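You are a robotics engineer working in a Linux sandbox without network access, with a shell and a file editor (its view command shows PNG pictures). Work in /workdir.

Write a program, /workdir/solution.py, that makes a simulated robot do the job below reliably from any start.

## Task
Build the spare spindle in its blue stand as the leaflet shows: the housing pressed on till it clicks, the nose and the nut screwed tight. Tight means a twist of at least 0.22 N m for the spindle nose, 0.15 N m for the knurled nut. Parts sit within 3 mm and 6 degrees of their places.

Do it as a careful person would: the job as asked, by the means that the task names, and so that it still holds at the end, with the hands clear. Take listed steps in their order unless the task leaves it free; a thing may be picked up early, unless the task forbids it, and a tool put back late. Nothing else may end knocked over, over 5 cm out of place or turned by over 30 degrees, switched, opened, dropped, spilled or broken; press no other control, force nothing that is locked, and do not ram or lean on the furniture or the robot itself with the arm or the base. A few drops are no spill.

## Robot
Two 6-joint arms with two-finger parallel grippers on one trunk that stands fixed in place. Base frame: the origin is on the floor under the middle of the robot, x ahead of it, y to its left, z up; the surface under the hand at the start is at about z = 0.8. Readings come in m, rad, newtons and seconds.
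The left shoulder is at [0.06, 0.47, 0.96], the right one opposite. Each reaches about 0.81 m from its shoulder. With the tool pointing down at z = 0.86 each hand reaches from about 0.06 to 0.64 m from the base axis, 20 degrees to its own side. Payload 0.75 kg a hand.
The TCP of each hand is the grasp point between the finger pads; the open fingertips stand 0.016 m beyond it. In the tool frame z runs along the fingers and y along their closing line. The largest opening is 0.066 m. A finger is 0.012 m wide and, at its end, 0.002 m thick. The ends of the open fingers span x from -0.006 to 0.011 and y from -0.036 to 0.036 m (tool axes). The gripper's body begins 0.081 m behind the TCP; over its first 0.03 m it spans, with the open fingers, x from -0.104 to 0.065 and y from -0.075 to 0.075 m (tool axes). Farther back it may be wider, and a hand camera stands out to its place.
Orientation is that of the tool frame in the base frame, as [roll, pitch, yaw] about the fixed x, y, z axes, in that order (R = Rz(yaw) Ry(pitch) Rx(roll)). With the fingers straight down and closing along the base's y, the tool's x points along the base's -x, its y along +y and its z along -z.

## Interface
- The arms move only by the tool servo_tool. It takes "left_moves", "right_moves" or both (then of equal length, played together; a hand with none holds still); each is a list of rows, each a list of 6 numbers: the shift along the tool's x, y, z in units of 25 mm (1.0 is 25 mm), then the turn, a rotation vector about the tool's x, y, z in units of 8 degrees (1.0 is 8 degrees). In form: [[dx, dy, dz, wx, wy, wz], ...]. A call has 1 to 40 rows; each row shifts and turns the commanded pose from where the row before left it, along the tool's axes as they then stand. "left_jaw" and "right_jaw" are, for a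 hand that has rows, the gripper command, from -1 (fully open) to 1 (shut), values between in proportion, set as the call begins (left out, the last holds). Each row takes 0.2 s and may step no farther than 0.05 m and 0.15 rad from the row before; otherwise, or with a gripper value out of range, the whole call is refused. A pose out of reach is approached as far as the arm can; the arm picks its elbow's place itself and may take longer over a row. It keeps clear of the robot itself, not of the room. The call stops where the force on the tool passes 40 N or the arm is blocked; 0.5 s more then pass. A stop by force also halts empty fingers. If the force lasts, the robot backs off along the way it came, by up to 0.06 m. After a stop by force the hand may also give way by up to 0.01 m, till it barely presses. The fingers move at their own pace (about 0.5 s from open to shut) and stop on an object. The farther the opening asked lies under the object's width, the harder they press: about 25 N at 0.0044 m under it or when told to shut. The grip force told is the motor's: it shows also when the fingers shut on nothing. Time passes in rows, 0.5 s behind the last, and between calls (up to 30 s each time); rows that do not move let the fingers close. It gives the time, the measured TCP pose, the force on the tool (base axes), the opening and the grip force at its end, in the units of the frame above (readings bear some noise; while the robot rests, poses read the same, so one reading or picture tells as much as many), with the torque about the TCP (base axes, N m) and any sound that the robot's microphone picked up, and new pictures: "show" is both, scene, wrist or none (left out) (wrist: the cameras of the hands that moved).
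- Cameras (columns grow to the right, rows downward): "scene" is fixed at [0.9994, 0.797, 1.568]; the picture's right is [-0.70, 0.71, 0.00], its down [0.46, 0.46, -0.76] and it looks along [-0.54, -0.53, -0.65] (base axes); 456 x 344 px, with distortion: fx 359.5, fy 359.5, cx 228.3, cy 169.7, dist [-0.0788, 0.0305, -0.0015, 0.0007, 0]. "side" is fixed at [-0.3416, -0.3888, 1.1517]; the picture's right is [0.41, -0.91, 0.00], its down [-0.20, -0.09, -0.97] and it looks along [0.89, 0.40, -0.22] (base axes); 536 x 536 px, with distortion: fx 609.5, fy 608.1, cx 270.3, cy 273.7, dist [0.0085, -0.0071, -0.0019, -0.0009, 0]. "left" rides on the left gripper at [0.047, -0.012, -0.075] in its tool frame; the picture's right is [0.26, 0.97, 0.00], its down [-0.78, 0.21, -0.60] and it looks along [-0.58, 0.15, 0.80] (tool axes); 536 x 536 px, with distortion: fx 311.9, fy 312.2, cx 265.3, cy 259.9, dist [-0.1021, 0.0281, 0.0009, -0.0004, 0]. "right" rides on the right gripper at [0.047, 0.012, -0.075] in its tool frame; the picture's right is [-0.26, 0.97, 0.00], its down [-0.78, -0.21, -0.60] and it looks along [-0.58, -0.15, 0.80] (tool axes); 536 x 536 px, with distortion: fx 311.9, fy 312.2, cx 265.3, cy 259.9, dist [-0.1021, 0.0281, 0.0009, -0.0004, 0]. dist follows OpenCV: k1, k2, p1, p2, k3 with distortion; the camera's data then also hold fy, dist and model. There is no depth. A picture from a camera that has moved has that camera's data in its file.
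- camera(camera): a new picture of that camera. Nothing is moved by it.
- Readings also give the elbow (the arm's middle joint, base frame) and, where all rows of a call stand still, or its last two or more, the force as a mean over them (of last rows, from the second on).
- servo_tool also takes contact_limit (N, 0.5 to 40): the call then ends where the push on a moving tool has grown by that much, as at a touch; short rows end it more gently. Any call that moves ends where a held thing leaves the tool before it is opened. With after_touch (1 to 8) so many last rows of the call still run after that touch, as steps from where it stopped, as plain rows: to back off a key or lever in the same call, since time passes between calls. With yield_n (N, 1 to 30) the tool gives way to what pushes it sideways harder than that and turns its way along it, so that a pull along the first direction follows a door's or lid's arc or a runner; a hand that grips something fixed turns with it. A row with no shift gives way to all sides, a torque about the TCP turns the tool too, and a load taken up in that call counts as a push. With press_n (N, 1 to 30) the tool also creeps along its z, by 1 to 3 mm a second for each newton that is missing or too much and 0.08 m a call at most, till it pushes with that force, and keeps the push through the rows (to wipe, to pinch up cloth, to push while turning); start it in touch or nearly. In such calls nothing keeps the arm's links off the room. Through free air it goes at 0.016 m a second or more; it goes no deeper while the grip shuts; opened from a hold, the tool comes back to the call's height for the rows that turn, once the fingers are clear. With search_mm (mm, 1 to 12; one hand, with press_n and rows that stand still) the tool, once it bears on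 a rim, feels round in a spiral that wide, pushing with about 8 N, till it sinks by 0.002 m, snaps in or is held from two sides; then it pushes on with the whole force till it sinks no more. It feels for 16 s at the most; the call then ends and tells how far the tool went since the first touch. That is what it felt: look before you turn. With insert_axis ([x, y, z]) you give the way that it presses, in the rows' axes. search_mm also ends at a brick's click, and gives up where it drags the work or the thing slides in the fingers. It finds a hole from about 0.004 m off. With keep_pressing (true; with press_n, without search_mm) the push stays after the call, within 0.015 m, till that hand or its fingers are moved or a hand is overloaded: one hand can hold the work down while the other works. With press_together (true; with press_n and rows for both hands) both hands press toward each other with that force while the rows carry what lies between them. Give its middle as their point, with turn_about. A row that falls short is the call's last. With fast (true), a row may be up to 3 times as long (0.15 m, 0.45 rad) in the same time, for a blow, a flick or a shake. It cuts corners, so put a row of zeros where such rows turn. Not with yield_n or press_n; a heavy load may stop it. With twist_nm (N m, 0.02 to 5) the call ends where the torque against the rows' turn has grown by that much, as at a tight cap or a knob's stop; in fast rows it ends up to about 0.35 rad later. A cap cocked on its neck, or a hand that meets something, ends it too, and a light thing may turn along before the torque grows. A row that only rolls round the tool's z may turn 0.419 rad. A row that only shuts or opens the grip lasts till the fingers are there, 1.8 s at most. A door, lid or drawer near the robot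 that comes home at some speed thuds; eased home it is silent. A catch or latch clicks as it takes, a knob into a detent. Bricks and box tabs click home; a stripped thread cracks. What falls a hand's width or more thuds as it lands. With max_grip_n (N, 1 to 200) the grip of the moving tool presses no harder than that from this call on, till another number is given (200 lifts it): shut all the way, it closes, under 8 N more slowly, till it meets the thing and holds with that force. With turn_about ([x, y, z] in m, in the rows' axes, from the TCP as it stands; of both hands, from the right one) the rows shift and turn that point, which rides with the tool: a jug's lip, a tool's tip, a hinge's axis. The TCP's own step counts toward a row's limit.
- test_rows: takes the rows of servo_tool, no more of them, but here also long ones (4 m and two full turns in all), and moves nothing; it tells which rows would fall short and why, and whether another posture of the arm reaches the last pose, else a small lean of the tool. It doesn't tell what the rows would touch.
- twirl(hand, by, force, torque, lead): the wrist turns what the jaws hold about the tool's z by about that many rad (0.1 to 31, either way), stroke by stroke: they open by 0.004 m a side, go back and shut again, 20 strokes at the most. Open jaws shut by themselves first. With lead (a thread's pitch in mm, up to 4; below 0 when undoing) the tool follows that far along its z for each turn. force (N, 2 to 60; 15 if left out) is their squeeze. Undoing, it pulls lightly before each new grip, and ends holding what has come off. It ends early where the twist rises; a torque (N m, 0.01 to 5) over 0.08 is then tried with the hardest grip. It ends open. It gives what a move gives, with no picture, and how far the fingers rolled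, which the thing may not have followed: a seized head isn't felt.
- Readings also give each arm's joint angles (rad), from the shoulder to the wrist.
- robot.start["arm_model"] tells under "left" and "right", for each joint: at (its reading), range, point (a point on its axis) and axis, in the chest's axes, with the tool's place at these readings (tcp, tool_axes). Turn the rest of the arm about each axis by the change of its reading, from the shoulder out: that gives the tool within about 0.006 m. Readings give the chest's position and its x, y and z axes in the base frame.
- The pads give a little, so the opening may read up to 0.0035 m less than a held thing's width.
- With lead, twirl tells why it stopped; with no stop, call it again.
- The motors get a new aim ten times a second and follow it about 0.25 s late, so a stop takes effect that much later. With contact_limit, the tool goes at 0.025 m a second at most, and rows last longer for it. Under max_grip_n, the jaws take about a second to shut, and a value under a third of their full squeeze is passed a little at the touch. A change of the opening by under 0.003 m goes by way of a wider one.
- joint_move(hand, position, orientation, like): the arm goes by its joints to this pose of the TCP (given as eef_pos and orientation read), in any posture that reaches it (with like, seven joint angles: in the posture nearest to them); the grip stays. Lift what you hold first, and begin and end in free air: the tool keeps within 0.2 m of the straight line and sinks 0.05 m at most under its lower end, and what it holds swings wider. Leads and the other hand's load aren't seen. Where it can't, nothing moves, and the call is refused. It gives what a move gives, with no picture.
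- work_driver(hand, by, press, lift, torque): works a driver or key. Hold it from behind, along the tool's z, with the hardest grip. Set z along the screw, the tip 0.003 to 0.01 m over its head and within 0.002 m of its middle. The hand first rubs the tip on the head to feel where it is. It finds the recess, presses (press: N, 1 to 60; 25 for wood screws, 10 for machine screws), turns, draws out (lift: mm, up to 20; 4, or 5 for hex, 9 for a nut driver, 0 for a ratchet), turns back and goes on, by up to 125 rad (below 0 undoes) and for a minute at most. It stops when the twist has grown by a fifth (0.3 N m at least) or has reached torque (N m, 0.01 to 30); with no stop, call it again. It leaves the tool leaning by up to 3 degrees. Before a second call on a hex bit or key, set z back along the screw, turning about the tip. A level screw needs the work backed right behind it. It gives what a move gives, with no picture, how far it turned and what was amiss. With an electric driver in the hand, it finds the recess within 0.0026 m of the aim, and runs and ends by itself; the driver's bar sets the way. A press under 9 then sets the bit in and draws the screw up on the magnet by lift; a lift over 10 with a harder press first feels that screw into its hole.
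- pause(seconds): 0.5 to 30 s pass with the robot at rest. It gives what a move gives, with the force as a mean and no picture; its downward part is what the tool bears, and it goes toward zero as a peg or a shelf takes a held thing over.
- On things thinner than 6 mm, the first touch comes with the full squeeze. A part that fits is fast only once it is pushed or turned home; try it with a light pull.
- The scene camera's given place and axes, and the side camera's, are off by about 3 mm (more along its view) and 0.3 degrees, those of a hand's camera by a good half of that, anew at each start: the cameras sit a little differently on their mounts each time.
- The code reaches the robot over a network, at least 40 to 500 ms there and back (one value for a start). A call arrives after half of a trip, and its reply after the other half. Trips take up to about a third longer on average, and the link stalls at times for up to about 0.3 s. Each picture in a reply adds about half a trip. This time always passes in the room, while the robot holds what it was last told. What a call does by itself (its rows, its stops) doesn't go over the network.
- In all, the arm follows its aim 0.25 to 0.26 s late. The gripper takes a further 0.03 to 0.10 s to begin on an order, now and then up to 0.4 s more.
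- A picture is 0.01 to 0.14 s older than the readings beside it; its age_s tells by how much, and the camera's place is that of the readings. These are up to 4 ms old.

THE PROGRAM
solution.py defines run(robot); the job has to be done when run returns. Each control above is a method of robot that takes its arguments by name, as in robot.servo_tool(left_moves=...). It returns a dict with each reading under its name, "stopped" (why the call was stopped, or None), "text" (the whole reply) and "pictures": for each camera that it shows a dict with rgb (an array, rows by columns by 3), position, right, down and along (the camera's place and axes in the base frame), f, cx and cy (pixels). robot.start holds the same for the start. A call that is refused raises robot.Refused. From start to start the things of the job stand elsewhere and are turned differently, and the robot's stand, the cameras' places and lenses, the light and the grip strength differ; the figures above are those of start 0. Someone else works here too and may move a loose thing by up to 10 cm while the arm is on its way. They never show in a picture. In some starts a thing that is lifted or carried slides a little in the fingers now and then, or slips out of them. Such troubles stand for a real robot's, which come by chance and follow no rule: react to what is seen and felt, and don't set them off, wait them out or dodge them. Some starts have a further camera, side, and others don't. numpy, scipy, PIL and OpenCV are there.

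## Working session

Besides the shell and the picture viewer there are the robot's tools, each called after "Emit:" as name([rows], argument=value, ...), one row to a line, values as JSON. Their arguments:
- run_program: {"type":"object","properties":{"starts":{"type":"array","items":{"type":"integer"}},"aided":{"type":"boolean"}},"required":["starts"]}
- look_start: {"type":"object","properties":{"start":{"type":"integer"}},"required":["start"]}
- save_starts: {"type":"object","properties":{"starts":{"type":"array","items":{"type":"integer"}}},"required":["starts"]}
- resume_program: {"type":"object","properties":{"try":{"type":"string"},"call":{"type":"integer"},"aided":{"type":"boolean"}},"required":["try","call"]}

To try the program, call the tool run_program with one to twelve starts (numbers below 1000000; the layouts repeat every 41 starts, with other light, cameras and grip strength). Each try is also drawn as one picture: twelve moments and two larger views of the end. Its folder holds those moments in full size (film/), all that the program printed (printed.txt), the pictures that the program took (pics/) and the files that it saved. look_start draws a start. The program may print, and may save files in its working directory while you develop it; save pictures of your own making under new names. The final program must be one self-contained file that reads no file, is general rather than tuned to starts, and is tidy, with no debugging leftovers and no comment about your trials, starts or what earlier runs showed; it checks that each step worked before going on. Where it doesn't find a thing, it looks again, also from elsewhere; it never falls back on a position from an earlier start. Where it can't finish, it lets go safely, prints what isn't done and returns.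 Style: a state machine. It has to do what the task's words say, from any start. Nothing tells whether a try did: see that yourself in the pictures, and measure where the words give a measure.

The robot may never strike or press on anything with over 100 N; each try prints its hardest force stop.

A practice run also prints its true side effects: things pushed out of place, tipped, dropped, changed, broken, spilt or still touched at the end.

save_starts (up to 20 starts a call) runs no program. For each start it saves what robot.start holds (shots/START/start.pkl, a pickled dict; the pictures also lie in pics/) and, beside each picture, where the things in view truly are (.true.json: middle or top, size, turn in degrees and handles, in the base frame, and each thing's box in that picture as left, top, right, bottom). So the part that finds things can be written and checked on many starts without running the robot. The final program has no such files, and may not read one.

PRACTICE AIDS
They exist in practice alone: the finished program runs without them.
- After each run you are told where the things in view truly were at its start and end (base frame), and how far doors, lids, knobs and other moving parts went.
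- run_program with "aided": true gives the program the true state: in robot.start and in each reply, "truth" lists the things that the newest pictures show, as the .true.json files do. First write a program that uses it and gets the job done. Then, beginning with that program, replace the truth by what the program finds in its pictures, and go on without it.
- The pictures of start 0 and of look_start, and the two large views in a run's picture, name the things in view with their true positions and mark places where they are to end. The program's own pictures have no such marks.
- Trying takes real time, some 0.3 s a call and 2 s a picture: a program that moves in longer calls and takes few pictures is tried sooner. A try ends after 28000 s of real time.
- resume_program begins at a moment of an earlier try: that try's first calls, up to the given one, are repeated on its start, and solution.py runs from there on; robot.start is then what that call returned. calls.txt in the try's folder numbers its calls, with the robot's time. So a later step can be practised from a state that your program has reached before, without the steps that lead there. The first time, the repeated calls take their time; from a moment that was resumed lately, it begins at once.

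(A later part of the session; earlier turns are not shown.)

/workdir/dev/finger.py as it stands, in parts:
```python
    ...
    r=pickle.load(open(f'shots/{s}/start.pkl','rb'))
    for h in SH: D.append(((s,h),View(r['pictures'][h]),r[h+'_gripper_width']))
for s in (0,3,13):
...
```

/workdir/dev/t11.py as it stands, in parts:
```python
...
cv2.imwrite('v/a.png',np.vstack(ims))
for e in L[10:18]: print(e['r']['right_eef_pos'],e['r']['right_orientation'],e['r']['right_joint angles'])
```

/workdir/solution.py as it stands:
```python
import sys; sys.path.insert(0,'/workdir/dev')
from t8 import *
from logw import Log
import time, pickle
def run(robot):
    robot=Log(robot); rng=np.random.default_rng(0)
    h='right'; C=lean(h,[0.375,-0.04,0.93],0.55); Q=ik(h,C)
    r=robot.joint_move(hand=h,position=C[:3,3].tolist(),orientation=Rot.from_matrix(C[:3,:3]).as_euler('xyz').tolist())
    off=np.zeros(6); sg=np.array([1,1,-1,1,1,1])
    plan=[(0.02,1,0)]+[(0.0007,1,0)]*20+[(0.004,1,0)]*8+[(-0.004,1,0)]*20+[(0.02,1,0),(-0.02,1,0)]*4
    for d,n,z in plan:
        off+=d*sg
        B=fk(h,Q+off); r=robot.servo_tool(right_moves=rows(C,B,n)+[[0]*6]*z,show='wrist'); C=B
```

View /workdir/v/a.png

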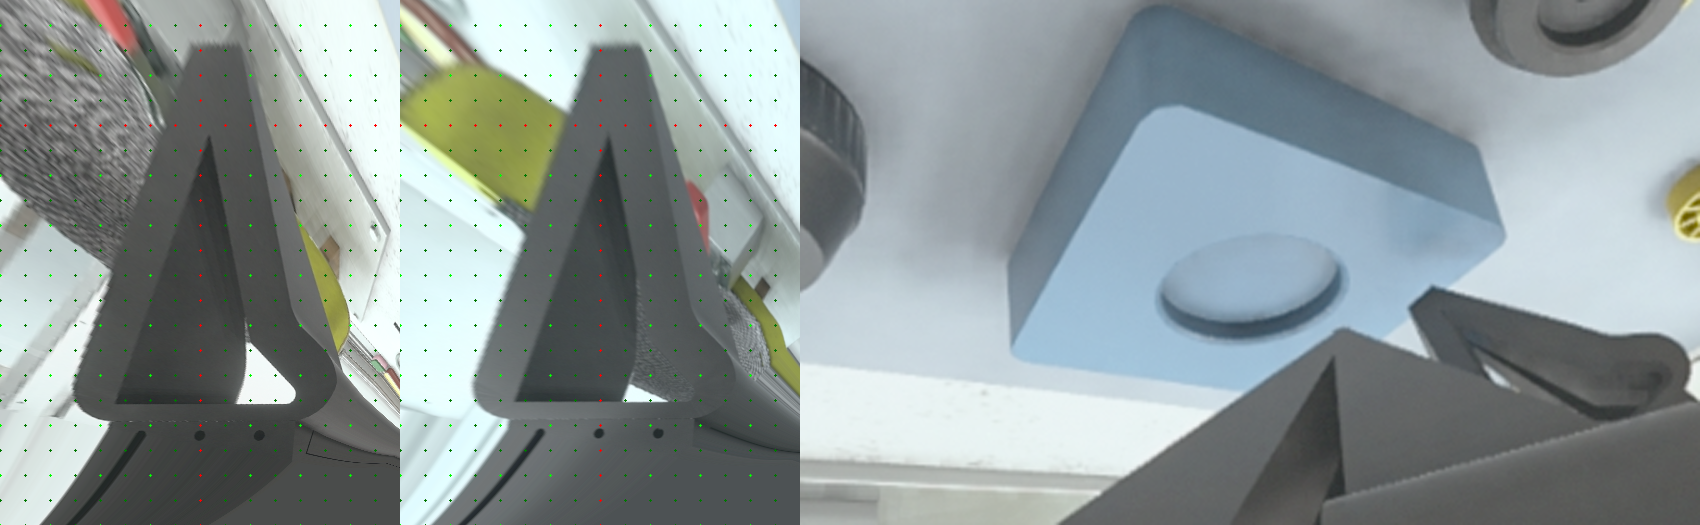

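```bash
mkdir -p /workdir/src; cd /workdir/src
cat > 10_geometry.py <<'E'
"""Builds the spare spindle in its blue stand, in the order of the leaflet.

All places are kept in the frame of the kit board: the origin is on the mat under the middle of the stand, z is up.
The hand cameras fit wire models to the edges in their pictures. That finds the parts, and it also corrects each
arm's readings, which are off by some degrees.
"""
import itertools

import cv2
import numpy as np
from scipy.spatial import ConvexHull
from scipy.spatial.transform import Rotation

MM = 1e-3
DEG = np.pi / 180
UP = np.array([0.0, 0.0, 1.0])


# ---------------------------------------------------------------- geometry

def unit(v):
    return v / (np.linalg.norm(v, axis=-1, keepdims=True) + 1e-15)


def cross(a, b):
    return a[..., [1, 2, 0]] * b[..., [2, 0, 1]] - a[..., [2, 0, 1]] * b[..., [1, 2, 0]]


def angle_between(a, b):
    return np.arccos(np.clip(unit(a) @ unit(b), -1, 1))


def about_y(a):
    c, s = np.cos(a), np.sin(a)
    return np.array([[c, 0, s], [0, 1, 0], [-s, 0, c]])


def about_z(a):
    c, s = np.cos(a), np.sin(a)
    return np.array([[c, -s, 0], [s, c, 0], [0, 0, 1]])


def rotation(vector):
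    return cv2.Rodrigues(np.asarray(vector, float))[0]


def rotation_vector(matrix):
    return Rotation.from_matrix(matrix).as_rotvec()


def swing(a, b):
    """The least rotation that takes direction a to direction b."""
    axis = cross(a, b)
    if np.linalg.norm(axis) < 1e-9:
        axis = cross(a, np.array([0.6, 0.48, 0.64]))
    return rotation(unit(axis) * angle_between(a, b))


def frame(turn=None, place=(0, 0, 0)):
    pose = np.eye(4)
    if turn is not None:
        pose[:3, :3] = turn
    pose[:3, 3] = place
    return pose


def inverse(pose):
    return frame(pose[:3, :3].T, -pose[:3, 3] @ pose[:3, :3])


def apply(pose, points):
    return points @ pose[:3, :3].T + pose[:3, 3]


def shifted(pose, by):
    return frame(pose[:3, :3], pose[:3, 3] + by)


def moved(pose, twist):
    """The pose shifted by twist[:3] and turned by twist[3:] about its own origin."""
    return frame(rotation(twist[3:]) @ pose[:3, :3], pose[:3, 3] + twist[:3])


def twist_between(start, end):
    return np.concatenate([end[:3, 3] - start[:3, 3], rotation_vector(end[:3, :3] @ start[:3, :3].T)])


def turned_about(pose, point, turn):
    return frame(turn @ pose[:3, :3], turn @ (pose[:3, 3] - point) + point)


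def circle(count, phase=0.0):
    a = phase + np.arange(count) * 2 * np.pi / count
    return np.stack([np.cos(a), np.sin(a), 0 * a], 1)


def spread(place, turn):
    """Covariance of a pose from the deviations of its place and of its turn (one number or three each)."""
    return np.diag(np.concatenate([np.broadcast_to(place, 3), np.broadcast_to(turn, 3)]) ** 2)
E
cat > 20_shapes.py <<'E'
# ---------------------------------------------------------------- shapes
# A shape gives its edges as seen from an eye (points, tangents, outward normals, labels), tells which points it hides
# from that eye, and has a cloud of surface points for clearance checks. Sizes are given in mm.

class Lathe:
    """A turned body. The profile of (radius, height) runs outward along the bottom and up the outer wall."""

    def __init__(self, profile, faint=()):
        self.start = np.array([p[:2] for p in profile], float) * MM
        self.end = np.roll(self.start, -1, 0)
        along = unit(self.end - self.start)
        self.normal = np.stack([along[:, 1], -along[:, 0]], 1)
        self.corner_normal = unit(self.normal + np.roll(self.normal, 1, 0))
        self.rims = [i for i, (r, _) in enumerate(self.start) if r > 0 and i not in faint]
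        self.walls = [i for i in range(len(profile))
                      if self.normal[i, 0] > 0.2 and self.end[i, 1] - self.start[i, 1] > 1.4 * MM]
        self.radius, self.height = self.start.max(0)
        self.middle = UP * (self.height + self.start[:, 1].min()) / 2
        self.reach = np.hypot(self.radius, self.height - self.middle[2])
        levels = np.linspace(self.start[:, 1].min(), self.height, int(self.height / (5 * MM)) + 2)
        radii = [self.radius_at(z) for z in levels]
        self.cloud = np.vstack([circle(int(r / MM) + 6) * r + UP * z for r, z in zip(radii, levels)])

    def radius_at(self, z):
        (r0, z0), (r1, z1) = self.start.T, self.end.T
        spans = (z0 - 1e-9 <= z) & (z <= z1 + 1e-9) & (z1 > z0)
        return np.max((r0 + (r1 - r0) * (z - z0) / np.where(spans, z1 - z0, 1))[spans], initial=0)

    def edges(self, eye, step):
        found = []
        distance, bearing = np.hypot(eye[0], eye[1]), np.arctan2(eye[1], eye[0])
        for i in self.rims:
            r, z = self.start[i]
            out = circle(max(12, int(2 * np.pi * r / step)), bearing)
            normal = out * self.corner_normal[i, 0] + UP * self.corner_normal[i, 1]
            found.append((out * r + UP * z, cross(UP, out), normal, np.full(len(out), i)))
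        for i in self.walls:
            (r, z), (nr, nz), run = self.start[i], self.normal[i], self.end[i] - self.start[i]
            grazing = (r - nz / nr * (eye[2] - z)) / max(distance, 1e-9)
            if abs(grazing) < 1:
                count = max(1, int(np.linalg.norm(run) / step))
                line = self.start[i] + (np.arange(count)[:, None] + 0.5) / count * run
                for side in (-1, 1):
                    out = np.repeat(circle(1, bearing + side * np.arccos(grazing)), count, 0)
                    found.append((line[:, :1] * out + line[:, 1:] * UP, nr * UP - nz * out, nr * out + nz * UP,
                                  np.full(count, 100 + i)))
        return [np.concatenate(column) for column in zip(*found)]

    def crossings(self, points, eye):
        """For each point and face, how far along the way to the eye the face is met (nan where it is not)."""
        ray = eye - points
        a, b, c = [(u[:, :2] * v[:, :2]).sum(1)[:, None] for u, v in ((ray, ray), (points, ray), (points, points))]
        z, dz = points[:, 2:], ray[:, 2:]
        (r0, z0), (r1, z1) = self.start.T, self.end.T
        with np.errstate(all="ignore"):
            t = (z0 - z) / dz
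            rr = a * t * t + 2 * b * t + c
            best = np.where((z0 == z1) & ((rr - r0 * r0) * (rr - r1 * r1) <= 0) & (t > 0) & (t < 1), t, np.nan)
            slope = (r1 - r0) / (z1 - z0)
            u, v = r0 + slope * (z - z0), slope * dz
            a, b = a - v * v, b - u * v
            root = np.sqrt(b * b - a * (c - u * u))
            for t in ((root - b) / a, (-root - b) / a):
                at = z + t * dz
                best = np.fmax(best, np.where((t > 0) & (t < 1) & ((at - z0) * (at - z1) <= 0), t, np.nan))
        return best

    def hides(self, points, eye):
        return np.isfinite(self.crossings(points, eye)).any(1)


class Hull:
    """A convex body around some points."""

    def __init__(self, corners):
        self.corners = np.array(corners, float) * MM
        planes = np.unique(ConvexHull(self.corners).equations.round(7), axis=0)
        self.normals, self.offsets = planes[:, :3], planes[:, 3]
        self.middle = (self.corners.min(0) + self.corners.max(0)) / 2
        self.reach = np.linalg.norm(self.corners - self.middle, axis=1).max()

    def distance(self, points):
        return (points @ self.normals.T + self.offsets).max(-1)

    def hides(self, points, eye):
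        outside, rate = points @ self.normals.T + self.offsets, (eye - points) @ self.normals.T
        with np.errstate(all="ignore"):
            t = -outside / rate
        return np.where(rate < 0, t, 0).max(1, initial=0) < np.where(rate >= 0, t, 1).min(1, initial=1)


def box(x, y, z):
    return Hull(list(itertools.product(x, y, z)))


class Block(Hull):
    """An upright block with rounded corners. Its foot lies in its own shadow and gives no edge."""

    def __init__(self, length, width, bottom, top, rounding):
        self.half = np.array([length / 2 - rounding, width / 2 - rounding, 0]) * MM
        self.bottom, self.top, self.rounding = bottom * MM, top * MM, rounding * MM
        out = circle(16, np.pi / 16)
        rim = out * self.rounding + np.sign(out) * self.half
        super().__init__(np.vstack([rim + UP * self.bottom, rim + UP * self.top]) / MM)
        rim = self.rim(4 * MM)[0]
        self.cloud = np.vstack([rim * scale + UP * self.top for scale in (1, 0.85, 0.7, 0.55)]
                               + [rim[::2] + UP * z for z in np.arange(self.bottom, self.top, 8 * MM)])

    def rim(self, step):
        points, normals = [], []
        for quarter in range(4):
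            turn = about_z(quarter * np.pi / 2)
            a, b, _ = np.abs(self.half @ turn)
            count, bend = max(2, int(2 * b / step)), int(self.rounding * np.pi / 2 / step + 0.5)
            along = np.concatenate([((np.arange(count) + 0.5) / count * 2 - 1) * b, np.full(bend, b)])
            bearing = np.concatenate([np.zeros(count), (np.arange(bend) + 0.5) / max(bend, 1) * np.pi / 2])
            out = np.stack([np.cos(bearing), np.sin(bearing), 0 * bearing], 1)
            points.append((np.stack([a + 0 * along, along, 0 * along], 1) + out * self.rounding) @ turn.T)
            normals.append(out @ turn.T)
        return np.vstack(points), np.vstack(normals)

    def edges(self, eye, step):
        rim, out = self.rim(step)
        found = [(rim + UP * self.top, cross(UP, out), unit(out + UP), np.zeros(len(rim), int))]
        count = int((self.top - self.bottom) / step)
        levels = self.bottom + (np.arange(count)[:, None] + 0.5) / max(count, 1) * (self.top - self.bottom)
        for signs, side in itertools.product(np.sign(circle(4, np.pi / 4)), (-1, 1)):
            corner = signs * self.half
            x, y, _ = eye - corner
            out = circle(1, np.arctan2(y, x) + side * np.arccos(min(1, self.rounding / np.hypot(x, y))))
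            if count > 2 and (out * signs >= 0).all():
                out = np.repeat(out, count, 0)
                found.append((corner + out * self.rounding + levels * UP, UP + 0 * out, out, np.full(count, 100)))
        return [np.concatenate(column) for column in zip(*found)]


class Thing:
    """A shape at a pose. `doubt` is the covariance of that pose, or None while the pose is taken as known."""

    def __init__(self, name, shape, pose=None, doubt=None):
        self.name, self.shape, self.pose, self.doubt = name, shape, pose, doubt

    @property
    def place(self):
        return self.pose[:3, 3]

    @property
    def axis(self):
        return self.pose[:3, 2]

    @property
    def middle(self):
        return apply(self.pose, self.shape.middle)

    def hides(self, points, eye):
        sight = unit(points - eye)
        offset = self.middle - eye
        hidden = offset @ offset - (sight @ offset) ** 2 < self.shape.reach ** 2
        if hidden.any():
            back = inverse(self.pose)
            hidden[hidden] = self.shape.hides(apply(back, points[hidden]), apply(back, eye))
        return hidden
E
cat > 40_vision.py <<'E'
# ---------------------------------------------------------------- pictures

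class View:
    """A picture, its lens, and the camera's pose with its covariance."""

    def __init__(self, picture, pose, doubt=None, mask=None):
        self.rgb, self.pose, self.doubt = picture["rgb"], pose, doubt
        self.focal = np.array([picture["f"], picture.get("fy", picture["f"])])
        self.centre = np.array([picture["cx"], picture["cy"]])
        self.distortion = np.array(picture.get("dist", np.zeros(5)), float)
        self.size = np.array(self.rgb.shape[1::-1])
        self.smooth = cv2.GaussianBlur(self.rgb.astype(np.float32), (0, 0), 0.7)
        self.mask = np.zeros(self.rgb.shape[:2], np.uint8) if mask is None else mask

    @property
    def eye(self):
        return self.pose[:3, 3]

    def pixels(self, local):
        flat = np.clip(local[..., :2] / np.maximum(local[..., 2:], 1e-3), -2, 2)
        x, y = flat[..., 0], flat[..., 1]
        k1, k2, p1, p2, k3 = self.distortion
        r = x * x + y * y
        gain = 1 + r * (k1 + r * (k2 + r * k3))
        return np.stack([x * gain + 2 * p1 * x * y + p2 * (r + 2 * x * x),
                         y * gain + p1 * (r + 2 * y * y) + 2 * p2 * x * y], -1) * self.focal + self.centre

    def project(self, points):
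        return self.pixels((points - self.eye) @ self.pose[:3, :3])

    def rays(self, pixels):
        lens = np.array([[self.focal[0], 0, self.centre[0]], [0, self.focal[1], self.centre[1]], [0, 0, 1]])
        flat = cv2.undistortPointsIter(np.array(pixels, float).reshape(-1, 1, 2), lens, self.distortion, None, None,
                                       (cv2.TERM_CRITERIA_COUNT, 12, 0)).reshape(-1, 2)
        return unit(np.column_stack([flat, np.ones(len(flat))])) @ self.pose[:3, :3].T

    def on_level(self, pixels, z):
        rays = self.rays(pixels)
        return self.eye + rays * ((z - self.eye[2]) / np.minimum(rays[:, 2:], -1e-3))

    def shows(self, points):
        """Which points fall inside the picture and beside the hand's own fingers."""
        pixels = self.project(points)
        ok = ((points - self.eye) @ self.pose[:3, 2] > 0.02) & (pixels > 3).all(-1) & (pixels < self.size - 4).all(-1)
        ok[ok] = self.mask[pixels[ok, 1].astype(int), pixels[ok, 0].astype(int)] == 0
        return ok

    def colours(self, pixels):
        pixels = pixels.astype(np.float32)
        return cv2.remap(self.smooth, pixels[..., 0], pixels[..., 1], cv2.INTER_LINEAR, borderMode=cv2.BORDER_REPLICATE)

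    def outline(self, thing, hiders=(), spacing=3.0):
        """The visible edges of a thing, in its own frame: points, tangents, labels."""
        eye = apply(inverse(thing.pose), self.eye)
        step = spacing * np.linalg.norm(eye - thing.shape.middle) / self.focal[0]
        points, tangents, normals, labels = thing.shape.edges(eye, step)
        lifted = points + normals * 0.15 * MM
        placed = apply(thing.pose, lifted)
        ok = self.shows(placed)
        ok[ok] = ~thing.shape.hides(lifted[ok], eye)
        for hider in hiders:
            if hider is not thing and ok.any():
                ok[ok] = ~hider.hides(placed[ok], self.eye)
        return points[ok], tangents[ok], labels[ok]

    def across(self, points, tangents):
        """Pixels of edge points, the edges' normals there, and how far a point's shift moves it along that normal."""
        pixels = self.project(points)
        slopes = (self.project(points[:, None] + np.eye(3) * 1e-5) - pixels[:, None]) / 1e-5
        along = unit(np.einsum("nij,ni->nj", slopes, tangents))
        normals = np.stack([along[:, 1], -along[:, 0]], 1)
        return pixels, normals, np.einsum("nij,nj->ni", slopes, normals)

    def steps(self, pixels, normals, reach):
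        """Offsets and strengths (0 to 1) of the steps in colour along each normal."""
        k = np.arange(-reach - 1, reach + 2)
        line = pixels[:, None] + k[:, None] * normals[:, None]
        aside = 1.2 * np.stack([-normals[:, 1], normals[:, 0]], 1)[:, None]
        colour = (self.colours(line) + self.colours(line + aside) + self.colours(line - aside)) / 3
        slope = np.linalg.norm(colour[:, 2:] - colour[:, :-2], axis=2) / 2
        a, b, c = slope[:, :-2], slope[:, 1:-1], slope[:, 2:]
        offsets = k[2:-2] + np.clip(0.5 * (a - c) / np.minimum(a - 2 * b + c, -1e-6), -0.5, 0.5)
        contrast = (b / (colour[:, 2:-2].mean(2) + 25)) ** 2
        return offsets, np.where((b > a) & (b >= c), contrast / (contrast + 0.06 ** 2), 0)

    def edge_maps(self, blur):
        """Blurred edge strength for each of twelve directions."""
        gx, gy = (cv2.Sobel(self.smooth, cv2.CV_32F, *d) / 8 for d in ((1, 0), (0, 1)))
        xx, yy, xy = (gx * gx).sum(2), (gy * gy).sum(2), (gx * gy).sum(2)
        contrast = (xx + yy) / (self.smooth.mean(2) + 25) ** 2
        strength = contrast / (contrast + 0.06 ** 2) * (self.mask == 0)
        direction = np.arctan2(2 * xy, xx - yy) / 2
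        return np.array([cv2.GaussianBlur((strength * np.cos(direction - k * np.pi / 12) ** 8).astype(np.float32),
                                          (0, 0), blur) for k in range(12)])

    def edge_score(self, maps, pixels, normals):
        direction = np.round(np.arctan2(normals[..., 1], normals[..., 0]) * 12 / np.pi).astype(int) % 12
        whole = np.round(pixels).astype(int)
        inside = np.clip(whole, 0, self.size - 1)
        return maps[direction, inside[..., 1], inside[..., 0]] * (whole == inside).all(-1)


def nearest_steps(offsets, strengths, expected, width):
    """Where the picture's edge lies near each expected offset, and how surely there is one."""
    weight = strengths * np.exp(-0.5 * ((offsets - expected[:, None]) / width) ** 2)
    total = weight.sum(1)
    return (weight * offsets).sum(1) / (total + 1e-9), total / (total + 0.15)


def fit(views, things, hiders, widths=(3, 2, 1.3, 0.9, 0.7)):
    """Moves the cameras and things that are in doubt until the things' edges lie on those in the pictures.

    `hiders` lists for each view what may stand in the way. Returns for each view and thing how many edge points
    were in sight and what share of them was found.
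    """
    free = [item for item in list(views) + list(things) if item.doubt is not None]
    slot = {item: np.arange(6 * k, 6 * k + 6) for k, item in enumerate(free)}
    first = {item: item.pose for item in free}
    prior = np.zeros((6 * len(free),) * 2)
    for item in free:
        prior[np.ix_(slot[item], slot[item])] = np.linalg.inv(item.doubt)
    support, outlines, matrix = {}, {}, prior
    for stage, width in enumerate(widths):
        if stage % 2 == 0:
            outlines = {(view, thing): view.outline(thing, hidden, 3.0 if width < 1.5 else 4.5)
                        for view, hidden in zip(views, hiders) for thing in things}
        terms = []
        for (view, thing), (points, tangents, _) in outlines.items():
            support[view, thing] = (len(points), 0.0)
            if len(points):
                points = apply(thing.pose, points)
                pixels, normals, pull = view.across(points, tangents @ thing.pose[:3, :3].T)
                jacobian = np.zeros((len(points), len(prior)))
                for item, sign in ((view, -1), (thing, 1)):
                    if item in slot:
                        jacobian[:, slot[item]] = sign * np.hstack([pull, cross(points - item.pose[:3, 3], pull)])
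                terms.append((view, thing, jacobian, *view.steps(pixels, normals, int(2.5 * width + 2))))
        so_far = np.concatenate([twist_between(first[item], item.pose) for item in free] + [[]])
        change = np.zeros(len(prior))
        for _ in range(5):
            matrix, vector = prior.copy(), -prior @ so_far
            for view, thing, jacobian, offsets, strengths in terms:
                offset, sure = nearest_steps(offsets, strengths, jacobian @ change, width)
                weighted = jacobian.T * sure / (2 * width) ** 2
                matrix += weighted @ jacobian
                vector += weighted @ offset
                support[view, thing] = (len(sure), sure.mean())
            change = np.linalg.solve(matrix, vector)
        for item in free:
            item.pose = moved(item.pose, change[slot[item]])
    doubt = np.linalg.inv(matrix)
    for item in free:
        item.doubt = doubt[np.ix_(slot[item], slot[item])]
    return support


def turn_onto_edges(view, things, pivot, span, step):
    """Turns the camera about a pivot, within a span, to where the things' edges match best."""
    outlines = [(thing, *view.outline(thing, things, 7.0)[:2]) for thing in things]
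    points = np.vstack([apply(thing.pose, p) for thing, p, _ in outlines])
    if len(points) == 0:
        return
    normals = view.across(points, np.vstack([t @ thing.pose[:3, :3].T for thing, _, t in outlines]))[1]
    maps = view.edge_maps(0.45 * step * view.focal[0])
    turns = Rotation.from_rotvec(list(itertools.product(np.arange(-span, span + 1e-6, step), repeat=3))).as_matrix()
    scores = np.concatenate([view.edge_score(maps, view.project((points - pivot) @ batch + pivot), normals).sum(1)
                             for batch in np.array_split(turns, 1 + len(turns) // 200)])
    view.pose = turned_about(view.pose, pivot, turns[scores.argmax()])
E
cat > 50_arm.py <<'E'
# ---------------------------------------------------------------- arms

UPPER_ARM, FOREARM, HAND, BEND = 0.30594, 0.3, 0.1997, 0.1974
LOWEST = np.array([-3.0, -1.75, 0.1, -2.95, -1.75, -2.93])
HIGHEST = np.array([3.0, 1.17, 3.0, 2.95, 2.1, 2.93])
SLACK = np.array([2.5, 16.0, 8.0, 3.0, 4.5, 3.0]) * 1e-3    # half of each joint's dead band, rad
SAG = np.array([0.0, -17.0, -6.0, 0.0, -2.0, 0.0]) * 1e-3   # command less reading in the middle of that band
STIFFNESS = np.array([43.0, 265.0, 227.0, 10.4, 37.0, 10.4])  # N m per rad
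FULL_OPENING = 0.066
PINCH = np.array([3.4, 0, 13.0]) * MM                       # where the fingertips bear on a part

# One finger, in the tool frame less half the opening: its tip and its root, and the edges that its camera sees well.
FINGER = [[(x, y, 15.9) for x in (-1.6, 8.4) for y in (0, 1.6)] + [(x, y, -37) for x in (-20, 19) for y in (5, 24.5)],
          [(x, y, z) for y in (5.5, 27) for x, z in
           ((19, -37), (26, -44), (28, -51), (25, -58), (19, -81), (-21, -81), (-25.5, -52), (-20, -37))]]
FINGER_EDGES = np.array([[(-3.02, 0.22, 11.45), (-23.67, 5.90, -46.53)], [(-0.96, -0.17, 15.64), (7.31, 0.08, 16.36)],
                         [(0.81, 2.00, -5.16), (-15.66, 6.43, -52.02)], [(2.49, 1.92, -4.32), (9.50, 5.25, -39.49)],
                         [(9.28, 2.34, 11.82), (14.92, 14.76, -16.41)]]) * MM
FINGER_HULLS = [(side, Hull(np.array(corners) * (1, side, 1))) for corners in FINGER for side in (-1, 1)]
PALM_HULLS = [box((-104, 65), (-75, 75), (-125, -81)), box((30, 65), (-35, 35), (-100, -68)),
              box((-45, 45), (-45, 45), (-235, -125))]


def hand_hulls(tool, opening):
    return ([Thing("finger", hull, shifted(tool, tool[:3, 1] * side * opening / 2)) for side, hull in FINGER_HULLS]
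            + [Thing("palm", hull, tool) for hull in PALM_HULLS])


class FingerEdges:
    """The edges of both open fingers, as a shape."""
    middle = np.zeros(3)

    def __init__(self, opening):
        t = np.linspace(0, 1, 25)[:, None, None]
        start, end = FINGER_EDGES[:, 0], FINGER_EDGES[:, 1]
        points = (start + t * (end - start)).reshape(-1, 3) + (0, opening / 2, 0)
        tangents = np.tile(unit(end - start), (len(t), 1))
        self.points, self.tangents = (np.vstack([v, v * (1, -1, 1)]) for v in (points, tangents))

    def edges(self, eye, step):
        return self.points, self.tangents, 0 * self.points, np.zeros(len(self.points), int)

    def hides(self, points, eye):
        return np.zeros(len(points), bool)


class Arm:
    """One arm: its readings, its command, and a Kalman filter on how the true pose differs from the read one.

    The filter's states are offsets of the six joints, sag of three of them, a shift and a tilt of the shoulder, an
    offset of the tool, and a rest that holds only near the present posture.
    """
    REST = np.repeat([0.7 * MM, 0.15 * DEG], 3)
    PRIOR = np.concatenate([np.array([1.5, 1, 1, 3, 3, 3]) * DEG, np.full(3, 1 * DEG), np.full(3, 10 * MM),
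                            np.full(2, 0.3 * DEG), np.repeat([1 * MM, 0.2 * DEG], 3), REST])

    def __init__(self, side, reply):
        self.side, self.sign = side, 1 if side == "left" else -1
        self.shoulder = np.array([0.06, 0.47 * self.sign, 0.96])
        self.base = frame()
        self.errors, self.doubt = np.zeros(len(self.PRIOR)), np.diag(self.PRIOR ** 2)
        self.q = self.seen_at = None
        self.read(reply)
        self.sag = SAG.copy()
        self.aim = self.forward(self.q + self.sag)
        self.jaw = FULL_OPENING
        self.held = self.in_hand = None
        self.mount = None

    # kinematics as the motors tell it, in the robot's frame

    def links(self, q):
        """The tool's pose, and each joint's axis with a point on it."""
        waist = about_z(q[0])
        fore = waist @ about_y(q[1] + q[2])
        rolled = fore @ about_z(q[3])
        tool = rolled @ about_y(q[4]) @ about_z(q[5])
        elbow = self.shoulder + UPPER_ARM * (waist @ about_y(q[1] + BEND))[:, 2]
        wrist = elbow + FOREARM * fore[:, 2]
        axes = np.array([UP, waist[:, 1], waist[:, 1], fore[:, 2], rolled[:, 1], tool[:, 2]])
        return frame(tool, wrist + HAND * tool[:, 2]), axes, np.array([self.shoulder] * 2 + [elbow] + [wrist] * 3)

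    def forward(self, q):
        return self.links(q)[0]

    def jacobian(self, q, point=np.zeros(3)):
        """Twist of a point of the tool for each joint's turn."""
        tool, axes, pivots = self.links(q)
        return np.hstack([cross(axes, apply(tool, point) - pivots), axes]).T

    def backward(self, tool):
        """Joints for a pose, with the elbow up and the forearm rolled least; None if it is out of reach."""
        x, y, z = wrist = tool[:3, 3] - HAND * tool[:3, 2] - self.shoulder
        bend = (wrist @ wrist - UPPER_ARM ** 2 - FOREARM ** 2) / (2 * UPPER_ARM * FOREARM)
        if abs(bend) > 1:
            return None
        waist, elbow = np.arctan2(y, x), np.arccos(bend)
        lift = np.arctan2(np.hypot(x, y), z) - np.arctan2(FOREARM * np.sin(elbow), UPPER_ARM + FOREARM * bend)
        hand = (about_z(waist) @ about_y(lift + elbow)).T @ tool[:3, :3]
        flip = 1 if hand[0, 2] >= 0 else -1
        return np.array([waist, lift - BEND, elbow + BEND, np.arctan2(flip * hand[1, 2], flip * hand[0, 2]),
                         flip * np.arccos(np.clip(hand[2, 2], -1, 1)),
                         np.arctan2(flip * hand[2, 1], -flip * hand[2, 0])])

    def nearest(self, tool, q, damping=0.003):
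        """Joints for a pose, found by small steps from q."""
        for _ in range(6):
            jacobian, miss = self.jacobian(q), twist_between(self.forward(q), tool)
            q = q + np.linalg.solve(jacobian.T @ jacobian + damping ** 2 * np.eye(6), jacobian.T @ miss)
        return q

    def read(self, reply):
        def value(name):
            return np.array(reply[f"{self.side}_{name}"], float)
        joints = value("joint angles")[[0, 1, 3, 4, 5, 6]] * np.array([-self.sign, 1, 1, -self.sign, 1, -self.sign])
        pose = frame(Rotation.from_euler("xyz", value("orientation")).as_matrix(), value("eef_pos"))
        self.q = self.nearest(pose, joints, 0.02)
        self.unexplained = inverse(self.forward(self.q)) @ pose
        self.opening = float(value("gripper_width"))
        self.force, self.torque = value("force"), value("torque")

    # the true pose, in the board's frame

    def tool_at(self, q, errors=None):
        e = self.errors if errors is None else errors
        upper, fore, hand = np.sin(q[1] + BEND), np.sin(q[1] + q[2]), np.sin(q[1] + q[2] + q[4] * np.cos(q[3]))
        sag = np.array([0, e[6] * (0.55 * upper + 0.35 * fore + 0.1 * hand), e[7] * (0.78 * fore + 0.22 * hand),
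                        0, e[8] * hand, 0])
        tool = turned_about(self.forward(q + e[:6] + sag), self.shoulder, rotation([e[12], e[13], 0]))
        return moved(self.base @ shifted(tool, e[9:12]) @ moved(frame(), e[14:20]), e[20:])

    @property
    def tool(self):
        return self.tool_at(self.q) @ self.unexplained

    def joints_for(self, tool, near=None):
        """The readings at which the tool truly has that pose; None if it is out of reach."""
        q = self.backward(inverse(self.base) @ tool) if near is None else near
        for _ in range(3 if near is None else 4):
            if q is None:
                return None
            wanted = self.forward(q) @ inverse(self.tool_at(q)) @ tool
            q = self.backward(wanted) if near is None else self.nearest(wanted, q)
        return q

    def camera(self):
        """The camera's pose, and its change with each state of the filter."""
        if self.seen_at is not None:
            keep = np.exp(-np.abs(self.q - self.seen_at).sum() / 1.0 - 0.02)
            scale = np.concatenate([np.ones(20), np.full(6, keep)])
            self.errors = self.errors * scale
            self.doubt = self.doubt * np.outer(scale, scale) + np.diag((1 - scale ** 2) * self.PRIOR ** 2)
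        self.seen_at = self.q
        mount = self.unexplained @ self.mount
        pose = self.tool_at(self.q) @ mount
        slopes = [twist_between(pose, self.tool_at(self.q, self.errors + step) @ mount) / 1e-6
                  for step in np.eye(len(self.errors)) * 1e-6]
        return pose, np.array(slopes).T

    def view(self, picture):
        pose, slopes = self.camera()
        view = View(picture, pose, slopes @ self.doubt @ slopes.T)
        for hull in hand_hulls(self.tool, self.opening)[:4]:
            corners = hull.shape.corners
            t = np.linspace(0, 1, 7)[:, None, None, None]
            points = apply(hull.pose, (corners[:, None] * t + corners * (1 - t)).reshape(-1, 3))
            points = points[(points - view.eye) @ view.pose[:3, 2] > 8 * MM]
            cv2.fillConvexPoly(view.mask, cv2.convexHull(np.round(view.project(points)).astype(np.int32)), 1)
        view.mask = cv2.dilate(view.mask, cv2.getStructuringElement(cv2.MORPH_ELLIPSE, (9, 9)))
        view.expected = (pose, slopes)
        return view

    def learn(self, view):
        """Takes a view's fitted camera pose into the filter."""
        pose, slopes = view.expected
        before = slopes @ self.doubt @ slopes.T
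        gain = self.doubt @ slopes.T @ np.linalg.inv(before)
        self.doubt = self.doubt - gain @ (before - view.doubt) @ gain.T
        for _ in range(3):
            pose = self.tool_at(self.q) @ self.unexplained @ self.mount
            self.errors = self.errors + gain @ twist_between(pose, view.pose)

    def find_mount(self, picture, reply):
        """Finds how the camera sits on the hand from the edges of the open fingers."""
        read = frame(Rotation.from_euler("xyz", reply[f"{self.side}_orientation"]).as_matrix(),
                     reply[f"{self.side}_eef_pos"])
        view = View(picture, inverse(read) @ camera_pose(picture), spread(1.5 * MM, 0.2 * DEG))
        fit([view], [Thing("fingers", FingerEdges(self.opening), frame())], [[]], (6, 4, 3, 2, 1.3, 0.9, 0.7))
        self.mount = view.pose

    # commands

    def rows(self, path, pace, push):
        """Rows along a path of joints. Each joint's command leads by its dead band, and by what makes the push."""
        rows, last = [], self.q
        for goal in path:
            jacobian = self.jacobian(last)
            lead = self.sag + SLACK * np.clip((goal - last) / 1.2e-3, -1, 1) + jacobian.T @ push / STIFFNESS
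            travel = np.abs(jacobian * (goal - last))
            count = int(max(np.linalg.norm(travel[:3].sum(1)) / 0.05, np.linalg.norm(travel[3:].sum(1)) / 0.17) / pace)
            for share in np.linspace(0, 1, count + 2)[0 if count else 1:]:
                rows += self.rows_to(self.forward(last + share * (goal - last) + lead))
            last = goal
        return rows

    def rows_to(self, aim):
        twist = twist_between(self.aim, aim)
        count = 1 + int(max(np.linalg.norm(twist[:3]) / 0.047, np.linalg.norm(twist[3:]) / 0.14))
        rows = []
        for _ in range(count):
            local = twist.reshape(2, 3) @ self.aim[:3, :3] / count
            rows.append([float(v) for v in (local / [[0.025], [8 * DEG]]).ravel()])
            self.aim = moved(self.aim, twist / count)
        return rows

    def lag(self):
        return self.nearest(self.aim, self.q, 0.02) - self.q

    def learn_sag(self, before):
        """A joint that has just moved freely stands at the end of its dead band, which shows where that band lies."""
        motion, off = self.q - before, self.lag() - self.sag
        trust = 0.6 * np.clip(np.abs(motion) / 2e-3 - 0.5, 0, 1)
        self.sag = self.sag + trust * (off - SLACK * np.sign(motion)) + (1 - trust) * 0.7 * (off - np.clip(off, -SLACK, SLACK))


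def camera_pose(picture):
    axes = np.column_stack([picture["right"], picture["down"], picture["along"]])
    return frame(Rotation.from_matrix(axes).as_matrix(), picture["position"])
E
cat > 30_kit.py <<'E'
# ---------------------------------------------------------------- the kit

TABLE = -10 * MM
STAND_TOP = 33 * MM

PROFILES = {
    "rear cover": [(5, 0), (26, 0), (26, 18), (21.5, 18), (21.5, 25), (20.3, 26), (14.2, 26), (13.4, 25.2), (13.4, 20), (5, 20)],
    "small bearing": [(5, 0), (13, 0), (13, 12), (10.8, 12), (7.2, 12), (5, 12)],
    "rotor": [(0, 0), (4.5, 0), (4.5, 28), (14.5, 28), (14.5, 76), (10, 76), (10, 88), (7, 88), (7, 156), (5.2, 156), (5.2, 140), (0, 140)],
    "motor housing": [(22, 0), (26, 0), (26, 12), (26, 27), (26, 63), (23.5, 63), (23.5, 75), (20, 75), (20, 62), (16, 62), (16, 10), (22, 10)],
    "cooling fan": [(7.5, 0), (19, 0), (19, 10), (17.3, 10), (10.3, 10), (7.5, 10)],
    "large bearing": [(7.6, 0), (16, 0), (16, 13), (13.8, 13), (9.7, 13), (7.6, 13)],
    "spindle nose": [(24, 0), (27.5, 0), (27.5, 18), (20, 36), (7.5, 36), (7.5, 34), (24, 14)],
    "dust ring": [(7.7, 0), (14, 0), (14, 9), (7.7, 9)],
    "brass collet": [(3, 0), (4.5, 0), (6, 18), (3, 18)],
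    "long trimming burr": [(0, 0), (2.8, 0), (2.8, 50), (0, 50)],
    "knurled nut": [(7.5, 0), (12.3, 0), (12.3, 17), (10.3, 22), (4.2, 22), (4.2, 18), (7.5, 18)],
}


def fixtures():
    """What is fixed to the board."""
    def at(x, y):
        return frame(None, (x * MM, y * MM, 0))
    pocket = Lathe([(26.6, 31.7), (27.75, 33), (0, 25)], faint=(2,))
    pocket.hides = lambda points, eye: np.zeros(len(points), bool)
    return [Thing("mat", Block(254, 554, -1, 0, 0.1), at(5, 0)),
            Thing("label", Block(13, 130, -1, 0.2, 0.1), at(-113, 0)),
            Thing("stand", Block(110, 110, 0, 33, 8), at(0, 0)),
            Thing("rotor block", Block(47, 47, 0, 30, 4.6), at(80, 225)),
            Thing("burr block", Block(103.5, 35, 0, 12, 4.7), at(55, -220))]
E
cat > ../build.py <<'E'
import glob,sys
src='\n\n'.join(open(f).read() for f in sorted(glob.glob('/workdir/src/[0-9]*.py')))
open('/workdir/dev/spindle.py','w').write(src)
if len(sys.argv)>1: open('/workdir/solution.py','w').write(src)
print(len(src.splitlines()),'lines')
E
cd ..; python build.py
```

```text
696 lines
```

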